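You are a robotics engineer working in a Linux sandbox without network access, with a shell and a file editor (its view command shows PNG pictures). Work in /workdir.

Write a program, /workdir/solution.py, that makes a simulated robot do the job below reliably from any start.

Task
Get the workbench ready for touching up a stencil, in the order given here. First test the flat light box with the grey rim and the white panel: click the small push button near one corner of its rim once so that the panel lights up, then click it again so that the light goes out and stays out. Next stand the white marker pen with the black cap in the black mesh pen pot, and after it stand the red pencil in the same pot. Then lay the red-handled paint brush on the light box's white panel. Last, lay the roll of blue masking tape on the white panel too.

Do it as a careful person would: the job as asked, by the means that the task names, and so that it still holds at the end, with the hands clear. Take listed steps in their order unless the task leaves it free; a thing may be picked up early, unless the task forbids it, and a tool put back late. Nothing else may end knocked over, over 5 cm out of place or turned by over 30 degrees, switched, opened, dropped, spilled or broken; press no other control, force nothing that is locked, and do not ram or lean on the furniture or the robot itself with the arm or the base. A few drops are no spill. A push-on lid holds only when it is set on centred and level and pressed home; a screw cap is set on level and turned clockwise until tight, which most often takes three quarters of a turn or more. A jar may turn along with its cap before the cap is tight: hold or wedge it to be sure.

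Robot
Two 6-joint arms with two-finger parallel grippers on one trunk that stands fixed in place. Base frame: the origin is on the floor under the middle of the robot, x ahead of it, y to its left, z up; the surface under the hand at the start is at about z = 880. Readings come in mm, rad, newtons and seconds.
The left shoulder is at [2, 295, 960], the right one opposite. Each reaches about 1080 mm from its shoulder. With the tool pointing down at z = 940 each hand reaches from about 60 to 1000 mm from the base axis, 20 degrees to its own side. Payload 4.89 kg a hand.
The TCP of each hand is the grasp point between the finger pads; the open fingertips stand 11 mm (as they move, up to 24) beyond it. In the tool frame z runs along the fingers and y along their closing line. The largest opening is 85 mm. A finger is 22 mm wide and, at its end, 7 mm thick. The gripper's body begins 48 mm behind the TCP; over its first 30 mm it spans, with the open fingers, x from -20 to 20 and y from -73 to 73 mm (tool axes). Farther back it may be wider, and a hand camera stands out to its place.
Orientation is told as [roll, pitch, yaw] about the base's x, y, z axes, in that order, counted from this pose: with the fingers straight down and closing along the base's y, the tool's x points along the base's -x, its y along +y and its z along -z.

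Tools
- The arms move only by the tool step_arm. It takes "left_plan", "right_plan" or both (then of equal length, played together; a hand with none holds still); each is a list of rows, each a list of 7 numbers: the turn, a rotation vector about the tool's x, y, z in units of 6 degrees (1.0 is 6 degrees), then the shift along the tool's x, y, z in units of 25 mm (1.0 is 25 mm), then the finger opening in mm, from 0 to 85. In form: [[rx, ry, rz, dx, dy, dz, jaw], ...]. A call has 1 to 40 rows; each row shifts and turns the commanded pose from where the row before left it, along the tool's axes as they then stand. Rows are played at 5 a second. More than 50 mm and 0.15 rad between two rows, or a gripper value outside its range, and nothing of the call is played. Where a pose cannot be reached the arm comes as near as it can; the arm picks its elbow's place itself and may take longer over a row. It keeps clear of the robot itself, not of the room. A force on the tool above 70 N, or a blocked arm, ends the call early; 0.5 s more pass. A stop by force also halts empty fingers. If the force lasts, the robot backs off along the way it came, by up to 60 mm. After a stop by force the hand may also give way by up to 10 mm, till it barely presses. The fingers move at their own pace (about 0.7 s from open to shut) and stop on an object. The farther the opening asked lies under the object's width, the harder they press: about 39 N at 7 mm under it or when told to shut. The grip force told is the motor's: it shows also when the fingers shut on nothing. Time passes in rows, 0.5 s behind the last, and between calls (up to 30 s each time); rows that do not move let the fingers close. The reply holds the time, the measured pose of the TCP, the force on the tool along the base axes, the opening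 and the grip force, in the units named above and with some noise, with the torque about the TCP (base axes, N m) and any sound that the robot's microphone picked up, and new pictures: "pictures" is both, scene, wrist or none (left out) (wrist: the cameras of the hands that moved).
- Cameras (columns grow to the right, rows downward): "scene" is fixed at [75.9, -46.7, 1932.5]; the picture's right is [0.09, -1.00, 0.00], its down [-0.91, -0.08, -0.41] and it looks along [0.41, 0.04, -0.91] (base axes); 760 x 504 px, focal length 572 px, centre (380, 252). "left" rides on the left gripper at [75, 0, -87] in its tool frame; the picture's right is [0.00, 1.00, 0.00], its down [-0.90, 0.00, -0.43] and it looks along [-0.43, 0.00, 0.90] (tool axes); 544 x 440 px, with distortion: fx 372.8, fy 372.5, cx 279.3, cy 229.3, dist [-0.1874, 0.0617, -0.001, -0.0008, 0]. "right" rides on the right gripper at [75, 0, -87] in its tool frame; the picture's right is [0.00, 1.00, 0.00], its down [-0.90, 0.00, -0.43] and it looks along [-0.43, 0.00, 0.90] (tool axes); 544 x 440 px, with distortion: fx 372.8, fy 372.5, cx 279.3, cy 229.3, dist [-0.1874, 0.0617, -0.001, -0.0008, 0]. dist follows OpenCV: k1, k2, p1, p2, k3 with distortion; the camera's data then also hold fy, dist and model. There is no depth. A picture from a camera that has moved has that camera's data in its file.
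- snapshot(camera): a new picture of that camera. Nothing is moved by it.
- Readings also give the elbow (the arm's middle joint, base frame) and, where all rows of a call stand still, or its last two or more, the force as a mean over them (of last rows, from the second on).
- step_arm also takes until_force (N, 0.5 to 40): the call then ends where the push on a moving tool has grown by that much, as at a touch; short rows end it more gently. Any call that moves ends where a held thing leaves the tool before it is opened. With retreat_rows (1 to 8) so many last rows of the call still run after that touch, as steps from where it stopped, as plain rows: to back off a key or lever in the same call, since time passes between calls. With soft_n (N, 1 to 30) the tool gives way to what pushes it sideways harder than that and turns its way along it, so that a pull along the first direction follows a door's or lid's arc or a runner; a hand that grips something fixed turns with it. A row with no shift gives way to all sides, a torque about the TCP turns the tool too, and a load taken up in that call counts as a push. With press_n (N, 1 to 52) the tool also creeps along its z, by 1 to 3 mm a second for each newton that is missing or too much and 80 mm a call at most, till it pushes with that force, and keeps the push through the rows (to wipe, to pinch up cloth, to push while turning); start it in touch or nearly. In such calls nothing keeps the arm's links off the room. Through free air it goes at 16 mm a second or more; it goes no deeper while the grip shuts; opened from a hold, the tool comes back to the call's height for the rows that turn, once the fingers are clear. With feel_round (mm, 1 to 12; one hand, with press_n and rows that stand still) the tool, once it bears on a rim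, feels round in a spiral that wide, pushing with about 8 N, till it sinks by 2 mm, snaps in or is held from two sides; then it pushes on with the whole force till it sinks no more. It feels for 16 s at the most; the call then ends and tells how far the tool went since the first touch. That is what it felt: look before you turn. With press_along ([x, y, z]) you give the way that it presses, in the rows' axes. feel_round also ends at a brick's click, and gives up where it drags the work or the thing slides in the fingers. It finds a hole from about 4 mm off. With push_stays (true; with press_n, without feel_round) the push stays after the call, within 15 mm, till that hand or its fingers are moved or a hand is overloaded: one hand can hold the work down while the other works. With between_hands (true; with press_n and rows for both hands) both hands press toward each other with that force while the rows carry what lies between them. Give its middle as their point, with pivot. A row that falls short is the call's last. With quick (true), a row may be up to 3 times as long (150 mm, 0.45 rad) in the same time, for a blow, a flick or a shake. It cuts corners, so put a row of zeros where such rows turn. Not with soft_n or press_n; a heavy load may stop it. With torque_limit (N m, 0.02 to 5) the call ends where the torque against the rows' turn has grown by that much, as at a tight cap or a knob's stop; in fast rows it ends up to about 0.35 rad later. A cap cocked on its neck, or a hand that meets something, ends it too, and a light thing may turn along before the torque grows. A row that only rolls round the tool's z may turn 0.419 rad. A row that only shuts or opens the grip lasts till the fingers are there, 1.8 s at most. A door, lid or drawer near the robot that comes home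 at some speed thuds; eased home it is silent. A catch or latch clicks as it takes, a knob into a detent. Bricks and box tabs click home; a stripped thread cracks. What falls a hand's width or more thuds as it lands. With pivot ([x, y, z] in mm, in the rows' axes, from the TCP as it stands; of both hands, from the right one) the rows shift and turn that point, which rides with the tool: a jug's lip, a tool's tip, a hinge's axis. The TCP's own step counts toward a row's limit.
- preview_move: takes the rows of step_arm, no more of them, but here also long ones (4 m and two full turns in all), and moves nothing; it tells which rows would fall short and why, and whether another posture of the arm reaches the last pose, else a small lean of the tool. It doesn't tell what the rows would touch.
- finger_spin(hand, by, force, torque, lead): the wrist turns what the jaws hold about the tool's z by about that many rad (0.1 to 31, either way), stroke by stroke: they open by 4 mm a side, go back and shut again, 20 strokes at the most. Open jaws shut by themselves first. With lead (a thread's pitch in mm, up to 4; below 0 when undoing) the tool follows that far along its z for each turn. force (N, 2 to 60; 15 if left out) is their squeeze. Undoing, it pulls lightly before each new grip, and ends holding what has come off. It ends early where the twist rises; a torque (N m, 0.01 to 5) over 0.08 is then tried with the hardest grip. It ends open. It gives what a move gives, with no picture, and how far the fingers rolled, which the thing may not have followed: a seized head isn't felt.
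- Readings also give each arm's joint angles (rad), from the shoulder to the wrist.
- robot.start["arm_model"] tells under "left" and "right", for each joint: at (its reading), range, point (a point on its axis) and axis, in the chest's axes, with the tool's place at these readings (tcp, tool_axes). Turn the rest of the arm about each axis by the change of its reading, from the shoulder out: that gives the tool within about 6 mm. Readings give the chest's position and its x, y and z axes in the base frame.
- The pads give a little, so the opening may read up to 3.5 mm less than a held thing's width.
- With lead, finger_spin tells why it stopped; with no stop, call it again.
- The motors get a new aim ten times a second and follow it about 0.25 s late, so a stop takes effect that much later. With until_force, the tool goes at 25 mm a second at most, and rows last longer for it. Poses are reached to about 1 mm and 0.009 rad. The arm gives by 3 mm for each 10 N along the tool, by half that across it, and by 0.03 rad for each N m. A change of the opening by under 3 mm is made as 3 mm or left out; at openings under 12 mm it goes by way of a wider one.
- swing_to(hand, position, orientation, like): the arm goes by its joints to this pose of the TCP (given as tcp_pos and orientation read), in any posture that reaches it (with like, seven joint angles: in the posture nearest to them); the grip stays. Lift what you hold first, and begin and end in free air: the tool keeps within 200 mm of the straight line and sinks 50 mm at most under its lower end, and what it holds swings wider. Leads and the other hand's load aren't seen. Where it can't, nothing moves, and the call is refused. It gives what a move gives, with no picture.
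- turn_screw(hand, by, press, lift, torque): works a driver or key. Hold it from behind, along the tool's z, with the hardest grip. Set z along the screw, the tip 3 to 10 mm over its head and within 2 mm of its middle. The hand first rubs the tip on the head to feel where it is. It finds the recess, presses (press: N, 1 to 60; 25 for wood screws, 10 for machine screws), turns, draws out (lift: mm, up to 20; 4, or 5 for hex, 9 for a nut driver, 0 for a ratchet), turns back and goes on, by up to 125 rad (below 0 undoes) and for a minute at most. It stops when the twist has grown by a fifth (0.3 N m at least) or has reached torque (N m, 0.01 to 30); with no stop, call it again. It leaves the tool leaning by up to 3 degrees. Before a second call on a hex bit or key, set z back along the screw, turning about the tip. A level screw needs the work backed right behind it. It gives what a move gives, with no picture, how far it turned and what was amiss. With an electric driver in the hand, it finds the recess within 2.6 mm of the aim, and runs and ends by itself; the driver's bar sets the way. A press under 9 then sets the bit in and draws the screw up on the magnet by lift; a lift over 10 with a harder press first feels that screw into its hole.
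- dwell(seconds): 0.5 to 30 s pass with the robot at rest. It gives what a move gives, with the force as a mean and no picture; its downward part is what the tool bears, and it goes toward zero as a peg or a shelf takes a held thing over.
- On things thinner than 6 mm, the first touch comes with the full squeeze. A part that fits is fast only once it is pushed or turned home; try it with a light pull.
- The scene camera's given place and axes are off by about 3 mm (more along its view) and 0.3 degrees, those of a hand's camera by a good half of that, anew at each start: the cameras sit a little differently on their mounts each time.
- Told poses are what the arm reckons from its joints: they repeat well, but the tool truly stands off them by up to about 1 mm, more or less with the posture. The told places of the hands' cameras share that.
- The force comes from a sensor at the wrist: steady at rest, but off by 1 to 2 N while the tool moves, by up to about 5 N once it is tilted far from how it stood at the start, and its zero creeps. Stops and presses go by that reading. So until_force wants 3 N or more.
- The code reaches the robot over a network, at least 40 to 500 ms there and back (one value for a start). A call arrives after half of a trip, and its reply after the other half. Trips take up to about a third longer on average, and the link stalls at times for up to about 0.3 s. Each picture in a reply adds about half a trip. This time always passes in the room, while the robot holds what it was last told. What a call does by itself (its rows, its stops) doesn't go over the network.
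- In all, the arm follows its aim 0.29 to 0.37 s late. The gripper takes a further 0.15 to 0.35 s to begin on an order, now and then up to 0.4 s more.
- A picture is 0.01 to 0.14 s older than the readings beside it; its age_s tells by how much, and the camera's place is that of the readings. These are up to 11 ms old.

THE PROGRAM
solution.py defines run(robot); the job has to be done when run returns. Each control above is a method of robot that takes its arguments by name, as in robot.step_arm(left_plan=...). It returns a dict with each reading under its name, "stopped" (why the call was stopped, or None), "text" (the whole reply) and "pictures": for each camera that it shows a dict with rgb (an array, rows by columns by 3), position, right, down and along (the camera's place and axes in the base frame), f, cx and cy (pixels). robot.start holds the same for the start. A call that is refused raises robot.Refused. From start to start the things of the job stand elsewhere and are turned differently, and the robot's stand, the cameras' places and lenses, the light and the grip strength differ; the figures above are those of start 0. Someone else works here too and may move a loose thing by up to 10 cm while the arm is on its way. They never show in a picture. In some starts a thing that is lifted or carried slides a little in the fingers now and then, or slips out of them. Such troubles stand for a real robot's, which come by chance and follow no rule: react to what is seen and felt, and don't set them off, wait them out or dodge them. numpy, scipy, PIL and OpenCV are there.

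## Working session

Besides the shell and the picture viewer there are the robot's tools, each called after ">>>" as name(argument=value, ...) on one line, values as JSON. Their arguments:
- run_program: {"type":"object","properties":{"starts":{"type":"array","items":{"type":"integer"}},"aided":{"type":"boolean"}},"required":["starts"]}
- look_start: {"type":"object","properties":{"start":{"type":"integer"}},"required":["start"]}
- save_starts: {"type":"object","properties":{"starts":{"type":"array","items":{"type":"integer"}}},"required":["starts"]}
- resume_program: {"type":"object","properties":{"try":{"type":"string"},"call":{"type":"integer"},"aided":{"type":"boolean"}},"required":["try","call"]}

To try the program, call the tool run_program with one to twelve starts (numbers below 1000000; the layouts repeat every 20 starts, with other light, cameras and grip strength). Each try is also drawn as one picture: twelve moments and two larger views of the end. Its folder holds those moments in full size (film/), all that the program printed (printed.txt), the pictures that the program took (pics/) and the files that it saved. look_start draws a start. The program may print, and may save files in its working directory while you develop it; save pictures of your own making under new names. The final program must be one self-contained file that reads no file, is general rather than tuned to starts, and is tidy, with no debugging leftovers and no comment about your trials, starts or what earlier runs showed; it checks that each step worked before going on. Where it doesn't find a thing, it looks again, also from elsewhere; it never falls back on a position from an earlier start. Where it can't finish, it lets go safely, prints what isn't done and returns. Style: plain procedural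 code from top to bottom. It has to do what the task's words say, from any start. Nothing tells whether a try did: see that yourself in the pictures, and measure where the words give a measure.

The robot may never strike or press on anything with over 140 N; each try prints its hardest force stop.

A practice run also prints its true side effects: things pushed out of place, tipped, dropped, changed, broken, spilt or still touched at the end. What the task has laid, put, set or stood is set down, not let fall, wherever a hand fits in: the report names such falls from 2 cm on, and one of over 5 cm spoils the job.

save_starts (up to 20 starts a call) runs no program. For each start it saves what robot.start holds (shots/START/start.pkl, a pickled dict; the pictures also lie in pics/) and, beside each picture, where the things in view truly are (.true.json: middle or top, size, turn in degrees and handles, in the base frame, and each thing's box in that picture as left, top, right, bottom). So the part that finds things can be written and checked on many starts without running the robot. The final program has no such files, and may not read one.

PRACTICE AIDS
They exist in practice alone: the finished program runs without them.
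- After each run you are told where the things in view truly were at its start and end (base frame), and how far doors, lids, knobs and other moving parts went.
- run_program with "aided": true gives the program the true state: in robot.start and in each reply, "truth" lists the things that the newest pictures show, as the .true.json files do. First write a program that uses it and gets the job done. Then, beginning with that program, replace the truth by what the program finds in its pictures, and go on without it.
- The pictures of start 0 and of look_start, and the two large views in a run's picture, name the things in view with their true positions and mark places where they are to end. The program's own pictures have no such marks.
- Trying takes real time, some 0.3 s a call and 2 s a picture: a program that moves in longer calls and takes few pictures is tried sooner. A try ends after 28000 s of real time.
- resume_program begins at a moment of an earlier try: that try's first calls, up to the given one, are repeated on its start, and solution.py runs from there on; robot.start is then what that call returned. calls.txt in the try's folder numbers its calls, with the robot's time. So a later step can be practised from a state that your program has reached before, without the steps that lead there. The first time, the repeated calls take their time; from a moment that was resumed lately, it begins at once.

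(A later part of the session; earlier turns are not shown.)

>>> run_program(starts=[410], aided=true)

```text
start 410: the program ran to its end; ended at 316 s after 122 calls; force stops 0; side effects: none; picture: runs/049_start410/film.png
truly, at the start (base frame, mm): light box power button middle [720.0, 5.0, 902.0], slid to -0.0 (shut 0.0, open 2.0); black marker middle [348.0, -45.0, 888.0], turned 90.0 degrees; pen pot middle [233.0, 38.0, 929.0], turned -94.0 degrees; pencil middle [363.0, -240.0, 884.0], turned -104.0 degrees; paint brush middle [226.0, -193.0, 888.0], turned 82.0 degrees; light box top top [571.0, -160.0, 902.0], turned 90.0 degrees; masking tape middle [224.0, 158.0, 906.0], turned 73.0 degrees; iron heat dial middle [490.0, 185.0, 967.0], turned to 0.0 degrees (shut 0.0, open 270.0); funnel middle [675.0, 160.0, 1492.0], turned -90.0 degrees; iron middle [505.0, 185.0, 964.0], turned 180.0 degrees; iron cord middle [520.0, 245.0, 901.0]; ceramic iron rest middle [505.0, 185.0, 884.0], turned 90.0 degrees; iron plug middle [788.0, 160.0, 1060.0], turned -90.0 degrees; light box middle [580.0, -160.0, 891.0], turned 90.0 degrees; heat gun switch middle [559.0, 394.0, 932.0], slid to -0.0 (shut 0.0, open 12.0); marker cap middle [398.0, -45.0, 888.0], turned 90.0 degrees
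truly, at the end (base frame, mm): light box power button middle [720.0, 5.0, 902.0], slid to -0.0 (shut 0.0, open 2.0); black marker middle [247.0, 45.0, 945.0], turned 24.0 degrees; pen pot middle [233.0, 38.0, 929.0], turned -94.0 degrees; pencil middle [250.0, 34.0, 956.0], turned -164.0 degrees; paint brush middle [522.0, -204.0, 910.0], turned 90.0 degrees; light box top top [571.0, -160.0, 902.0], turned 90.0 degrees; masking tape middle [620.0, -59.0, 914.0], turned 90.0 degrees; iron heat dial middle [490.0, 185.0, 967.0], turned to 0.0 degrees (shut 0.0, open 270.0); heat gun switch middle [559.0, 394.0, 932.0], slid to -0.0 (shut 0.0, open 12.0); mixing cup middle [295.0, 400.0, 928.0], turned 90.0 degrees; heat gun middle [556.0, 456.0, 911.0], turned 90.0 degrees; iron cord middle [530.0, 243.0, 901.0]; iron middle [505.0, 186.0, 964.0], turned 180.0 degrees; ceramic iron rest middle [505.0, 185.0, 884.0], turned 90.0 degrees; steel plate for the heat gun middle [552.0, 470.0, 881.0], turned 90.0 degrees; stirring stick middle [220.0, 400.0, 882.0], turned 90.0 degrees
truly, parts that move: light box power button slides from 0 (shut) to 2 (open) mm: -0 at the start, -0 to 1.3 on the way, -0 at the end; iron heat dial turns from 0 (shut) to 270 (open) degrees: 0 at the start, 0 to 0 on the way, 0 at the end; heat gun switch slides from 0 (shut) to 12 (open) mm: -0 at the start, -0 to -0 on the way, -0 at the end
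All steps are done.
```

```bash
cd /workdir && ls dev && cat dev/build.sh && wc -l dev/*.py && cat dev/c_job.py
```

```text
a_motion.py
a_motion_v1.py
aided_v1.py
b_truth.py
b_vision.py
b_vision_v1.py
base0.py
build.sh
c_job.py
cordstats.py
crop.py
data.py
ed.py
errs.py
final_v2.py
final_v3.py
final_v4.py
final_v5.py
glow.py
gripcall.py
ironmove.py
lg.sh
lightsheet.py
m0.png
m1.png
m2.png
m3.png
m4.png
mont.py
odd.sh
ov.py
pk.py
rep.py
s.png
s2.png
sheet.py
sheetp.py
shelf.py
t2.py
t3.py
t4.py
t410.py
t_empty.py
t_glow.py
t_glow2.py
t_held.py
t_moved.py
t_plan.py
t_pot.py
t_thick.py
t_vis.py
v_base.py
x_caught.py
x_drop.py
x_fast.py
x_from.py
x_lift.py
x_lift2.py
x_lift3.py
x_lift4.py
x_lift5.py
x_tape.py
x_tapeonly.py
xb.sh
xs.py
z_dev.py
#!/bin/bash
cd /workdir
if [ "$1" = final ]; then cat dev/a_motion.py dev/b_vision.py dev/c_job.py | grep -v '# DEV$' > solution.py
else cat dev/a_motion.py dev/b_vision.py dev/c_job.py dev/z_dev.py > solution.py; fi
python3 -c "import ast;ast.parse(open('solution.py').read())" && wc -l solution.py
   424 dev/a_motion.py
   322 dev/a_motion_v1.py
   562 dev/aided_v1.py
    32 dev/b_truth.py
   322 dev/b_vision.py
   252 dev/b_vision_v1.py
    55 dev/base0.py
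   661 dev/c_job.py
    17 dev/cordstats.py
    12 dev/crop.py
    29 dev/data.py
     7 dev/ed.py
     9 dev/errs.py
  1322 dev/final_v2.py
  1334 dev/final_v3.py
  1356 dev/final_v4.py
  1378 dev/final_v5.py
    15 dev/glow.py
     9 dev/gripcall.py
    22 dev/ironmove.py
    21 dev/lightsheet.py
    20 dev/mont.py
     9 dev/ov.py
    15 dev/pk.py
     8 dev/rep.py
    12 dev/sheet.py
    10 dev/sheetp.py
    27 dev/shelf.py
    39 dev/t2.py
    36 dev/t3.py
    12 dev/t4.py
    23 dev/t410.py
    26 dev/t_empty.py
    35 dev/t_glow.py
    16 dev/t_glow2.py
    20 dev/t_held.py
    46 dev/t_moved.py
    46 dev/t_plan.py
    32 dev/t_pot.py
    25 dev/t_thick.py
    32 dev/t_vis.py
    22 dev/v_base.py
    26 dev/x_caught.py
    27 dev/x_drop.py
    15 dev/x_fast.py
    23 dev/x_from.py
    22 dev/x_lift.py
    44 dev/x_lift2.py
    21 dev/x_lift3.py
    23 dev/x_lift4.py
    33 dev/x_lift5.py
    28 dev/x_tape.py
    22 dev/x_tapeonly.py
     8 dev/xs.py
    42 dev/z_dev.py
  9006 total


# ---------------------------------------------------------------- looking

def snapshot(camera):
    reply = state["robot"].snapshot(camera=camera)
    keep(camera, reply)  # DEV
    return with_colours(camera, reply["pictures"][camera])


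def note(name, fit, rough=False):
    """Keeps a thing's pose; a rough one only if the thing has moved. Pens in the pot go with the pot."""
    if name in seen:
        moved = (fit[0] - seen[name][0]) * [1, 1, 0]
        if rough and np.linalg.norm(moved) < 16 and (name == "tape" or abs(fit[1] @ seen[name][1]) > 0.995):
            return
        for pen in state["standing"] if name == "pot" else ():
            seen[pen] = (seen[pen][0] + moved, seen[pen][1])
    seen[name] = fit


def lying():
    """The things that are neither in the pot nor in a hand."""
    busy = state["standing"] | {held["name"] for held in state["held"].values() if held}
    return [name for name in THINGS if name not in busy]


def see_in_pot(view, name):
    """Tells whether a view shows this pen standing in the pot, and notes how it leans."""
    pot = find(view, "pot", seen["pot"][0], 130)
    fit = pot and find_standing(view, name, pot[0])
    report("any", name, fit, "standing")  # DEV
    if fit:
        note("pot", pot, rough=True)
        seen[name] = (fit[0] + seen["pot"][0] - pot[0], fit[1])
        state["standing"].add(name)
    return fit is not None


def survey(view):
    """Notes what a picture of the scene camera shows; gives the names of those things."""
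    found = []
    for name in lying():
        fit = find(view, name)
        report("scene", name, fit)  # DEV
        if fit and all(np.linalg.norm(fit[0] - place) > 25 for place in state["ruled out"].get(name, ())):
            note(name, fit, rough=True)
            found.append(name)
    return found + [name for name in PENS if name in state["standing"] and see_in_pot(view, name)]


def look(hand, name, near, reach):
    """Looks for a thing with a hand's camera, and places its neighbours better; tells whether it shows."""
    view = snapshot(hand)
    fit = find(view, name, near, reach)
    report(hand, name, fit)  # DEV
    if fit:
        note(name, fit, rough=name in ("box", "iron"))
        for neighbour in lying():
            if neighbour in seen and neighbour not in (name, "box", "iron"):
                closer = find(view, neighbour, seen[neighbour][0], 20)
                if closer and np.linalg.norm((closer[0] - seen[neighbour][0])[:2]) < 15:
                    report(hand, neighbour, closer)  # DEV
                    note(neighbour, closer)
    return fit is not None


def aim_camera(hand, target, distance, tilts, tried=(), across=None):
    """Takes an empty hand to where its camera sees `target`, from another side than the rays in `tried`.

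    With `across`, it looks partly along that direction. Gives the ray, or None.
    """
    state["jaw"][hand] = 85
    room, options = surroundings(hand, 85), []
    for rank, tilt in enumerate(np.radians(tilts)):
        for azimuth in np.radians(np.arange(0, 360, 15)):
            R = leaning(azimuth, tilt)
            ray = R @ CAMERA_RAY
            p = target - R @ CAMERA - distance * ray
            side_on = 0.55 if across is None else abs(ray @ across)
            if side_on > 0.3 and all(ray @ old < 0.97 for old in tried) and (gap := clearance(room, [(p, R)])) > 15:
                merit = min(gap, 50) + 60 * min(side_on, 0.55) - 8 * rank - 5 * spin_needed(hand, p, R)
                options.append((merit, p, R, ray))
    for _, p, R, ray in sorted(options, key=lambda option: -option[0])[:3]:
        if travel(hand, p, R):
            return ray
    return None


def look_from_above(name, spot):
    """Brings the nearer hand, or else the other, over a spot and looks there for a thing."""
    for hand in sorted(SIDE, key=lambda hand: -SIDE[hand] * (spot[1] - 60)):
        if park(other(hand)) and aim_camera(hand, spot, 480 if name == "box" else 330, (0, -15, 20, 35)) is not None:
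            return look(hand, name, spot, 260)
    return False


def clear_view():
    for hand in SIDE:
        park(hand)
    return snapshot("scene")


def locate(name):
    """Finds a thing with the scene camera, or else by going over the bench with the hands' cameras."""
    if name in survey(clear_view()):
        return True
    spots = [seen.pop(name)[0]] if name in seen else []
    spots += [np.array([x, y, BENCH]) for x in (330.0, 600.0) for y in (-60.0, -330.0, 220.0)]
    if any(look_from_above(name, spot) for spot in spots):
        return True
    state["ruled out"].pop(name, None)
    return name in survey(clear_view())


def stands_in_pot(name):
    """Looks for a pen in the pot, with the scene camera and then with the hands' cameras from several sides."""
    if see_in_pot(clear_view(), name):
        return True
    tried = []
    for hand in (*SIDE, *SIDE):
        park(other(hand))
        ray = aim_camera(hand, np.array([*seen["pot"][0][:2], POT_RIM - 20]), 300, (10, 25, 0), tried)
        if ray is not None:
            tried.append(ray)
            if see_in_pot(snapshot(hand), name):
                return True
    state["standing"].discard(name)
    seen.pop(name, None)
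    return False


# ---------------------------------------------------------------- the light

def button_place():
    return seen["box"][0] + flat_axes(seen["box"][1]) @ BUTTON


def choose_press():
    """A hand, tool axes and the fingertip's point in the tool frame for pressing the button, or None."""
    button, options = button_place(), []
    for hand in SIDE:
        room = surroundings(hand, 0, ["box"])
        for tilt in np.radians([0, 12, 24]):
            for azimuth in np.radians([0, 30, 60]):
                R, tip = leaning(azimuth, tilt), np.array([9.0 * np.sign(tilt), 0, fingertip(0)])
                p = button - R @ tip
                if clearance(room, [(p + [15, side, 80], R) for side in (-15, 15)]) > -15:
                    options.append((min(clearance(room, [(p, R)]), 10) - 20 * tilt - 3 * azimuth, hand, R, tip))
    return max(options, key=lambda option: option[0])[1:] if options else None


def sight_button(hand, R, tip):
    """Goes over the button and places the box by it: the view from there, or None."""
    state["jaw"][hand] = 0
    for _ in range(3):
        expected = button_place()
        if not travel(hand, expected - R @ tip + 70 * UP, R):
            return None
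        view = snapshot(hand)
        fit = find(view, "button", expected, 45)
        report(hand, "button", fit)  # DEV
        if not fit:
            return None
        seen["box"] = (seen["box"][0] + (fit[0] - expected) * [1, 1, 0], seen["box"][1])
        if np.linalg.norm((fit[0] - expected)[:2]) < 12:
            return view
    return None


def glow(hand, view):
    """The panel's brightness times that of the fingers over it, each against what lies round the panel.

    The camera's exposure cancels out, and the fingers show the light even where the panel is overexposed.
    """
    levels = view["rgb"].max(axis=2)
    points = grid(button_place()[:2] - 140, button_place()[:2] + 50, 4.0).reshape(-1, 3) + BOX_TOP * UP
    panel = levels[pixels_at(view, points[within(points, PANEL, -8)])]
    around = levels[pixels_at(view, points[within(points, PANEL, 60) & ~within(points, PANEL, 8)])]
    fingers = levels[pixels_at(view, placed(gripper_shape(0)[0], *hand_pose(hand))[:, :3])]
    return np.median(panel) * fingers.mean() / np.median(around) ** 2


def click(hand, R, tip, force):
    """Presses the button with up to this force and lets it go; tells whether a click was heard."""
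    touch = button_place() - R @ tip
    if move(hand, touch + 8 * UP, R, step=5, until_force=6):
        heard = False
    else:
        move(hand, touch - (4 + 0.35 * force) * UP, R, step=1 + force / 40, until_force=force)
        heard = "click" in state["now"]["text"]
    move(hand, touch + 70 * UP, R, step=12)
    return heard


def test_light():
    """Clicks the light on and off again, judging each click by the panel's glow."""
    force, threshold, was_lit = 6.0, None, False
    for _ in range(4):
        plan = locate("box") and choose_press()
        view = plan and sight_button(*plan)
        for _ in range(6):
            if not view:
                break
            threshold = threshold or 1.45 * glow(plan[0], view)
            lit = glow(plan[0], view) > threshold
            log("glow", round(float(glow(plan[0], view)), 2), lit)  # DEV
            if was_lit and not lit:
                return True
            was_lit = lit
            heard = click(*plan, force)
            view = sight_button(*plan)
            if view and not heard and lit == (glow(plan[0], view) > threshold):
                force = min(2 * force, 40.0)
    return False


# ---------------------------------------------------------------- picking up

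def grasps(name):
    """Yields ways to take a thing: (cost, TCP, tool axes, width at the grip)."""
    middle, direction = seen[name]
    if name == "tape":
        for angle in np.radians(np.arange(0, 360, 15)):
            along = unit(np.cross(direction, heading(angle)))
            out = np.cross(along, direction)
            p = middle + out * (TAPE_OUTER + TAPE_INNER) / 2 + direction * (TAPE_WIDTH / 2 - 20 + fingertip(20))
            # Whatever props up the roll's high side must not get between the fingers.
            for camera_side in (along, -along):
                yield 70 * out[2], p, tool_axes(camera_side, -direction), TAPE_OUTER - TAPE_INNER
    elif name == "brush":
        for cost, place, width in ((0, 32, 51), (6, -42, 25), (8, -70, 29)):
            for flip, camera_side in ((0, direction), (2, -direction)):
                p = middle + place * direction
                p[2] = ground(p) + 1.5 + fingertip(width)
                yield cost + flip, p, tool_axes(camera_side, -UP), width
    else:
        # A pen is taken near its top end, with the fingers leaning toward the end that will be its foot.
        length, width, _ = SIZE[name]
        for flip, foot in zip((5, 0) if name == "marker" else (0, 2), (direction, -direction)):
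            for tilt in (10, 20, 25, 30, 35, 40):
                for deeper in (0, 6):
                    R = leaning(np.arctan2(-foot[1], -foot[0]), -np.radians(tilt))
                    corner = middle - foot * (length / 2 - deeper - (22 if name == "marker" else 30))
                    corner[2] = ground(corner) + 1
                    yield flip + abs(tilt - 30) / 5 + deeper / 3, corner - R @ [-11, 0, fingertip(width)], R, width


def rise(name, height):
    """The shift that lifts a thing by this height.

    The roll swings round the cord's outlet at first, so that a cord that sticks in it is neither rammed nor pulled.
    """
    if name != "tape" or "iron" not in seen:
        return height * UP
    away = seen["tape"][0] - seen["iron"][0] - flat_axes(seen["iron"][1]) @ CORD_OUTLET
    span = abs(np.linalg.norm(away[:2]) - TAPE_OUTER)
    swing = np.sqrt(span ** 2 + max(height * (-2 * away[2] - height), 0)) - span
    return height * UP + swing * flat_axes(away)[:, 0]


def choose_grasp(name):
    """The best way to take a thing: (hand, TCP, tool axes, width, opening), or None."""
    # A long thing that has been missed again and again needs more room, and is drawn clear if it has none.
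    least = 1 + 2 * np.clip(len(state["missed"]) - 1, 0, 3) * (name in SIZE)
    lifts, options = [rise(name, height) for height in range(30, int(LIFT[name]) + 1, 30)], []
    for hand in SIDE:
        here, axes = hand_pose(hand)
        for extra, tight in ((20, 0), (12, 7)):
            for cost, p, R, width in grasps(name):
                room = surroundings(hand, width + extra, [name] + ["box"] * int(ground(p) > BENCH))
                approach = [(p - back * R[:, 2], R) for back in (0, 20, 50, 100)]
                gap = clearance(room, approach + [(p + lift, R) for lift in lifts])
                cost += tight + 3 * (hand == ("right" if name == "tape" else "left")) + 2 * angle_between(axes, R)
                cost += 3 * (np.linalg.norm(here - p) > 160)
                cost += 10 * sum(np.linalg.norm(p - old) < 25 and old_hand == hand for old_hand, old in state["missed"])
                if gap > least:
                    options.append((min(gap, 14) - cost, hand, p, R, width, width + extra))
            if options and max(option[0] for option in options) > 0:
                break
    return max(options, key=lambda option: option[0])[1:] if options else None


def hold(hand, name, middle, direction):
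    """Keeps how a thing sits in a hand, in the tool frame."""
    p, R = hand_pose(hand)
    state["held"][hand] = {**(state["held"][hand] or {"from": (p, R), "width": state["now"][hand + "_opening"]}),
                           "name": name, "middle": R.T @ (middle - p), "direction": R.T @ direction,
< truncated lines 417-453 >
...ag", name, goal, round(drag, 1))  # DEV
        if not holding(hand):
            return False
        if not stopped and drag < 3:
            return True
    put_back(hand)
    if drag > 4:
        state["caught"].add(name)
    return False


def close_in(hand, name, p, R, width):
    """Goes from above a thing down to it and lifts it, unless it has moved meanwhile."""
    middle, direction = seen[name]
    unloaded = force_at_rest(hand)
    if move(hand, p - 8 * R[:, 2], R, step=5, until_force=6):
        return False
    fit = find(snapshot(hand), name, middle, 30)
    report(hand, name, fit, "low")  # DEV
    if not fit or (np.abs(R.T @ (fit[0] - middle)) > [10, 6, 10]).any() or abs(fit[1] @ direction) < 0.99:
        return False
    move(hand, p, R, step=2, until_force=4)
    if name == "pencil":
        shift(hand, -5 * UP, step=0.8, until_force=3)
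        shift(hand, 0.6 * UP)
    order = state["jaw"][hand]
    set_jaw(hand, 0)
    if not 0.6 * width < state["now"][hand + "_opening"] < width + 5:
        set_jaw(hand, order)
        return False
    if name in SIZE:
        # The closing fingers have lined the thing up with themselves.
        side = R[:, 1]
        middle, direction = middle - side * (side @ (middle - p)), unit(direction - side * (side @ direction))
    hold(hand, name, middle, direction)
    return lift_free(hand, unloaded)


def choose_stroke(name):
    """How to draw a long thing sideways: (hand, TCP with the fingertips on it, tool axes, direction), or None."""
    middle, direction = seen[name]
    across, options = flat_axes(direction)[:, 1], []
    for hand in SIDE:
        room = surroundings(hand, 0, [name])
        for away in (across, -across):
            freed = body(name, middle + 50 * away, direction)
            space = min(gap_to(freed, room["prisms"]), gap_between(freed, room["spheres"]), 30)
            for place in (0, 20, -30, 50):
                p = middle + place * direction + 7.5 * away + (SIZE[name][2] / 2 + fingertip(0)) * UP
                for R in (tool_axes(away, -UP), tool_axes(-away, -UP)):
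                    gap = clearance(room, [(p + 25 * UP, R), (p + 25 * away, R), (p + 60 * UP, R)])
                    if gap > 2 and within(freed[:, :3], BENCH_TOP, -10).all():
                        merit = space + min(gap, 10) - 0.05 * abs(place) - spin_needed(hand, p, R)
                        options.append((merit, hand, p, R, away))
    return max(options, key=lambda option: option[0])[1:] if options else None


def draw_clear(name, hand, p, R, away):
    """Draws a long thing away from what hems it in, with the shut fingertips pressed lightly on its top.

    A pen would roll back from under them in one long stroke, so the strokes begin at one place and grow by degrees.
    """
    log("draw", name, hand, p.round(), away.round(2))  # DEV
    middle, strokes = seen[name][0], [4, 7, 12, 22, 25]
    state["jaw"][hand] = 0
    if not (park(other(hand)) and travel(hand, p + 60 * UP, R) and look(hand, name, middle, 30)):
        return
    aside = away @ (seen[name][0] - middle)
    p = p + aside * away
    for _ in range(8):
        if not strokes or abs(aside) > 8 or move(hand, p + 20 * UP, R, step=10):
            break
        move(hand, p - SIZE[name][2] * UP, R, step=2, until_force=3)
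        if hand_pose(hand)[0][2] > p[2] + 3:
            # The fingertips have caught on what is beside it.
            p = p + away
        else:
            shift(hand, strokes.pop(0) * away, step=1.5, press_n=3)
        shift(hand, 20 * UP, step=5)
        snapshot(hand); log("   true", state["T"].get(TRUE[name], {}).get("centre"))  # DEV
    shift(hand, 40 * UP, step=10)


def pick(name):
    """Takes up a thing that has been located: the hand that holds it, or None."""
    sighted = None
    for _ in range(7):
        plan = choose_grasp(name)
        if not plan:
            stroke = sighted and name in SIZE and choose_stroke(name)
            if stroke:
                draw_clear(name, *stroke)
            if sighted or not look_from_above(name, seen[name][0]):
                return None
            sighted = "from above"
            continue
        hand, p, R, width, opening = plan
        log("grasp", name, hand, p.round(1), R[:, 2].round(2), R[:, 0].round(2), opening)  # DEV
        above = p - 100 * R[:, 2]
        state["jaw"][hand] = opening
        if sighted == hand and is_at(hand, above, R, 15, 0.15):
            if not move(hand, above, R, step=8) and close_in(hand, name, p, R, width):
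                del seen[name]
                spy(hand, "lifted")  # DEV
                return hand
            state["missed"].append((hand, p))
            move(hand, above, R, step=15)
        elif not (park(other(hand)) and travel(hand, above, R)):
            state["missed"].append((hand, p))
            return None
        if name in state["caught"]:
            return None
        if not look(hand, name, seen[name][0], 130):
            state["ruled out"].setdefault(name, []).append(seen[name][0])
            return None
        sighted = hand
    return None


# ---------------------------------------------------------------- standing a pen in the pot

def hover_height():
    """How far above its place in the pot a pen has to be to pass over all that is there."""
    return 150.0 if state["standing"] else 125.0


def choose_release(hand, blocked):
    """The pose in which the held pen stands in the pot, leaning a little away from the hand, or None."""
    held = state["held"][hand]
    length, width, _ = SIZE[held["name"]]
    down = held["direction"] * np.sign(held["direction"] @ held["middle"])
    foot = held["middle"] + down * length / 2
    floor = np.array([*seen["pot"][0][:2], POT_FLOOR])
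    full, empty = surroundings(hand, width, ["pot"], loaded=True), surroundings(hand, width + 22, ["pot"])
    offsets = [np.zeros(3)] + [radius * heading(angle) for radius in ((9, 17) if state["standing"] else (6,))
                               for angle in np.radians(np.arange(0, 360, 45))]
    options = []
    for azimuth in np.radians(np.arange(0, 360, 15)):
        R = leaning(azimuth, np.arctan2(down[0], down[2]) - np.radians(12))
        if clearance(empty, [(floor - R @ foot + hover_height() * UP, R)]) < 5:
            continue
        for offset in offsets:
            p = floor + offset - R @ foot
            gap = min(clearance(full, [(p + rise * UP, R) for rise in (14, 45, 75, 95, hover_height())]),
                      clearance(empty, [(p - back * R[:, 2], R) for back in (0, 35, 70)]) + 4)
            cost = 3 * spin_needed(hand, p, R) + 0.01 * np.linalg.norm(p - hand_pose(hand)[0])
            cost += 0.1 * np.linalg.norm(offset) + 8 * sum(np.linalg.norm(p - old) < 10 for old in blocked)
            if gap > 0:
                options.append((min(gap, 16) - cost, p, R, gap))
    log("release", max(options, key=lambda option: option[0])[1::2] if options else None)  # DEV
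    return max(options, key=lambda option: option[0])[1:3] if options else None


def check_from_side(hand, tried):
    """Has the free hand's camera place the pot and the pen that hangs over it."""
    watcher, name = other(hand), state["held"][hand]["name"]
    for attempt in range(3):
        if attempt or not tried:
            target = np.array([*seen["pot"][0][:2], POT_RIM + 25])
            ray = aim_camera(watcher, target, 390, (25, 10, 38), tried, across=hand_pose(hand)[1][:, 1])
            if ray is None:
                break
            tried.append(ray)
        view = snapshot(watcher)
        if not holding(hand):
            break
        pot, pen = find(view, "pot", seen["pot"][0], 130), None
        report(watcher, "pot", pot)  # DEV
        if pot:
            note("pot", pot)
            pen = find_held(view, hand)
            report(watcher, name, pen, "held")  # DEV
        if pen:
            hold(hand, name, *pen)
            return True
    return False


def stand(name, hand):
    """Lowers the held pen into the pot till it touches the floor, and lets it go there."""
    tried, blocked, checked = [], [], False
    for _ in range(8):
        plan = holding(hand) and choose_release(hand, blocked)
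        if not plan:
            break
        p, R = plan
        over = p + hover_height() * UP
        if checked and is_at(hand, over, R, 30, 0.3):
            if not move(hand, over, R, step=8) and not move(hand, p + 30 * UP, R, step=5, until_force=4):
                move(hand, p - 45 * UP, R, step=1.5, until_force=3)
            if not holding(hand):
                break
            pot = refine(snapshot(other(hand)), "pot", *seen["pot"], 2 * np.eye(3)[:2], [])
            log("in", round(hand_pose(hand)[0][2] - p[2], 1), (pot[0] - seen["pot"][0]).round(), np.round(pot[2:4], 2))  # DEV
            if hand_pose(hand)[0][2] < p[2] + 35 and pot[2] > 0.45:
                held = state["held"][hand]
                seen[name] = (p + R @ held["middle"], R @ held["direction"])
                state["standing"].add(name)
                let_go(hand)
                return stands_in_pot(name)
            blocked.append(p)
            move(hand, over, R, step=8)
        elif not travel(hand, over, R):
            blocked.append(p)
            if not (holding(hand) and park(other(hand))):
                break
            tried, checked = [], False
            continue
        checked = holding(hand) and check_from_side(hand, tried)
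        if not checked:
            break
    return False


# ---------------------------------------------------------------- laying a thing on the panel

def on_panel(name):
    middle, direction = seen[name]
    return bool(within(body(name, middle, direction)[:, :3], PANEL, -5).all()) and middle[2] < BOX_TOP + 25


def choose_spot(hand, blocked):
    """The pose in which the held thing lies flat on a free part of the panel, or None."""
    held = state["held"][hand]
    centre, axes = seen["box"][0], flat_axes(seen["box"][1])
    # The brush goes to the right front, which leaves the left for the tape.
    liked = np.array([20.0, 95.0, 0.0] if held["name"] == "tape" else [-55.0, -45.0, 0.0])
    room, options = surroundings(hand, state["now"][hand + "_opening"] + 22, ["box"], loaded=True), []
    for azimuth in np.radians(np.arange(0, 360, 30)):
        R = axes @ leaning(azimuth, 0.0)
        for place in [liked, *grid((-60, -100), (60, 101), 50).reshape(-1, 3)]:
            p = centre + axes @ place - R @ held["middle"]
            shape = placed(held["shape"], p, R)
            p[2] += BOX_TOP - (shape[:, 2] - shape[:, 3]).min()
            if within(shape[:, :3], PANEL, -24).all() and (gap := clearance(room, [(p, R), (p + 100 * UP, R)])) > 5:
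                cost = 4 * spin_needed(hand, p, R) + 0.1 * np.linalg.norm(place - liked)
                cost += 20 * sum(np.linalg.norm(p - old) < 40 for old in blocked)
                options.append((min(gap, 20) - cost, p, R))
    return max(options, key=lambda option: option[0])[1:] if options else None


def lay(name, hand):
    """Lowers the held thing till the panel bears it, lets it go and sees that it lies there."""
    blocked = []
    for _ in range(4):
        plan = holding(hand) and choose_spot(hand, blocked)
        if not plan:
            break
        p, R = plan
        blocked.append(p)
        if not travel(hand, p + 35 * UP, R):
            continue
        spy(hand, "over box")  # DEV
        touched = move(hand, p - 10 * UP, R, step=2, until_force=4)
        if holding(hand) and hand_pose(hand)[0][2] > p[2] + 5:
            # A thing that has swung in the fingers touches early, and is pressed level.
            touched = move(hand, p - 10 * UP, R, step=2, until_force=9)
        if not holding(hand):
            break
        log("laid at", round(hand_pose(hand)[0][2] - p[2], 1))  # DEV
        held = state["held"][hand]
        box = find(snapshot("scene"), "box")
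        if box:
            note("box", box, rough=True)
        inside = within(placed(held["shape"], p, R)[:, :3], PANEL, -12).all()
        if touched and inside and hand_pose(hand)[0][2] < p[2] + 22:
            let_go(hand, back=100.0)
            return look(hand, name, p + R @ held["middle"], 60) and on_panel(name)
        move(hand, p + 35 * UP, R, step=8)
    return False


# ---------------------------------------------------------------- the job

def bring(name):
    """Gets one thing to where it belongs, beginning anew if it is missed, moved or lost."""
    state["missed"], state["ruled out"] = [], {}
    for attempt in range(9):
        view = clear_view()
        # A pen that has slipped from the fingers may have dropped into the pot.
        if name in PENS and attempt and see_in_pot(view, name):
            return True
        found = name in survey(view)
        if name in PENS and "pot" not in seen and not locate("pot"):
            return False
        if not found and not locate(name):
            return name in PENS and stands_in_pot(name)
        hand = pick(name)
        if name in state["caught"]:
            print(f"The {name} is caught on something, and pulling harder would drag that along.")
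            return False
        if hand and (stand if name in PENS else lay)(name, hand):
            return True
        if hand and holding(hand):
            park(other(hand))
            put_back(hand)
    return False


def still_in_place(name, shown):
    if name in PENS:
        return name in shown or stands_in_pot(name)
    return (name in shown or locate(name)) and on_panel(name)


def run(robot):
    seen.clear()
    state.update({"robot": robot, "now": robot.start, "jaw": dict.fromkeys(SIDE, 85.0), "held": dict.fromkeys(SIDE),
                  "tint": dict.fromkeys(["scene", *SIDE], np.ones(3)), "standing": set(), "missed": [],
                  "ruled out": {}, "caught": set()})
    todo = dict(STEPS)
    try:
        box = find(with_colours("scene", robot.start["pictures"]["scene"]), "box")
        if box:
            note("box", box)
        # The arms have to know the tall things before they come down among them.
        for name in ("box", "iron", "pot"):
            if name not in seen:
                locate(name)
        for name in STEPS:
            log("STEP", name)  # DEV
            if not (test_light() if name == "light" else bring(name)):
                break
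            del todo[name]
        if not todo:
            log("STEP final")  # DEV
            shown = survey(clear_view())
            for name in ("marker", "pencil", "brush", "tape"):
                if not still_in_place(name, shown) and not bring(name):
                    todo[name] = STEPS[name]
    except robot.Refused as refusal:
        print("The robot refused a call:", refusal)
    for hand in SIDE:
        if holding(hand):
            put_back(hand)
        park(hand)
    print("Not done: " + "; ".join(todo.values()) + "." if todo else "All steps are done.")
```

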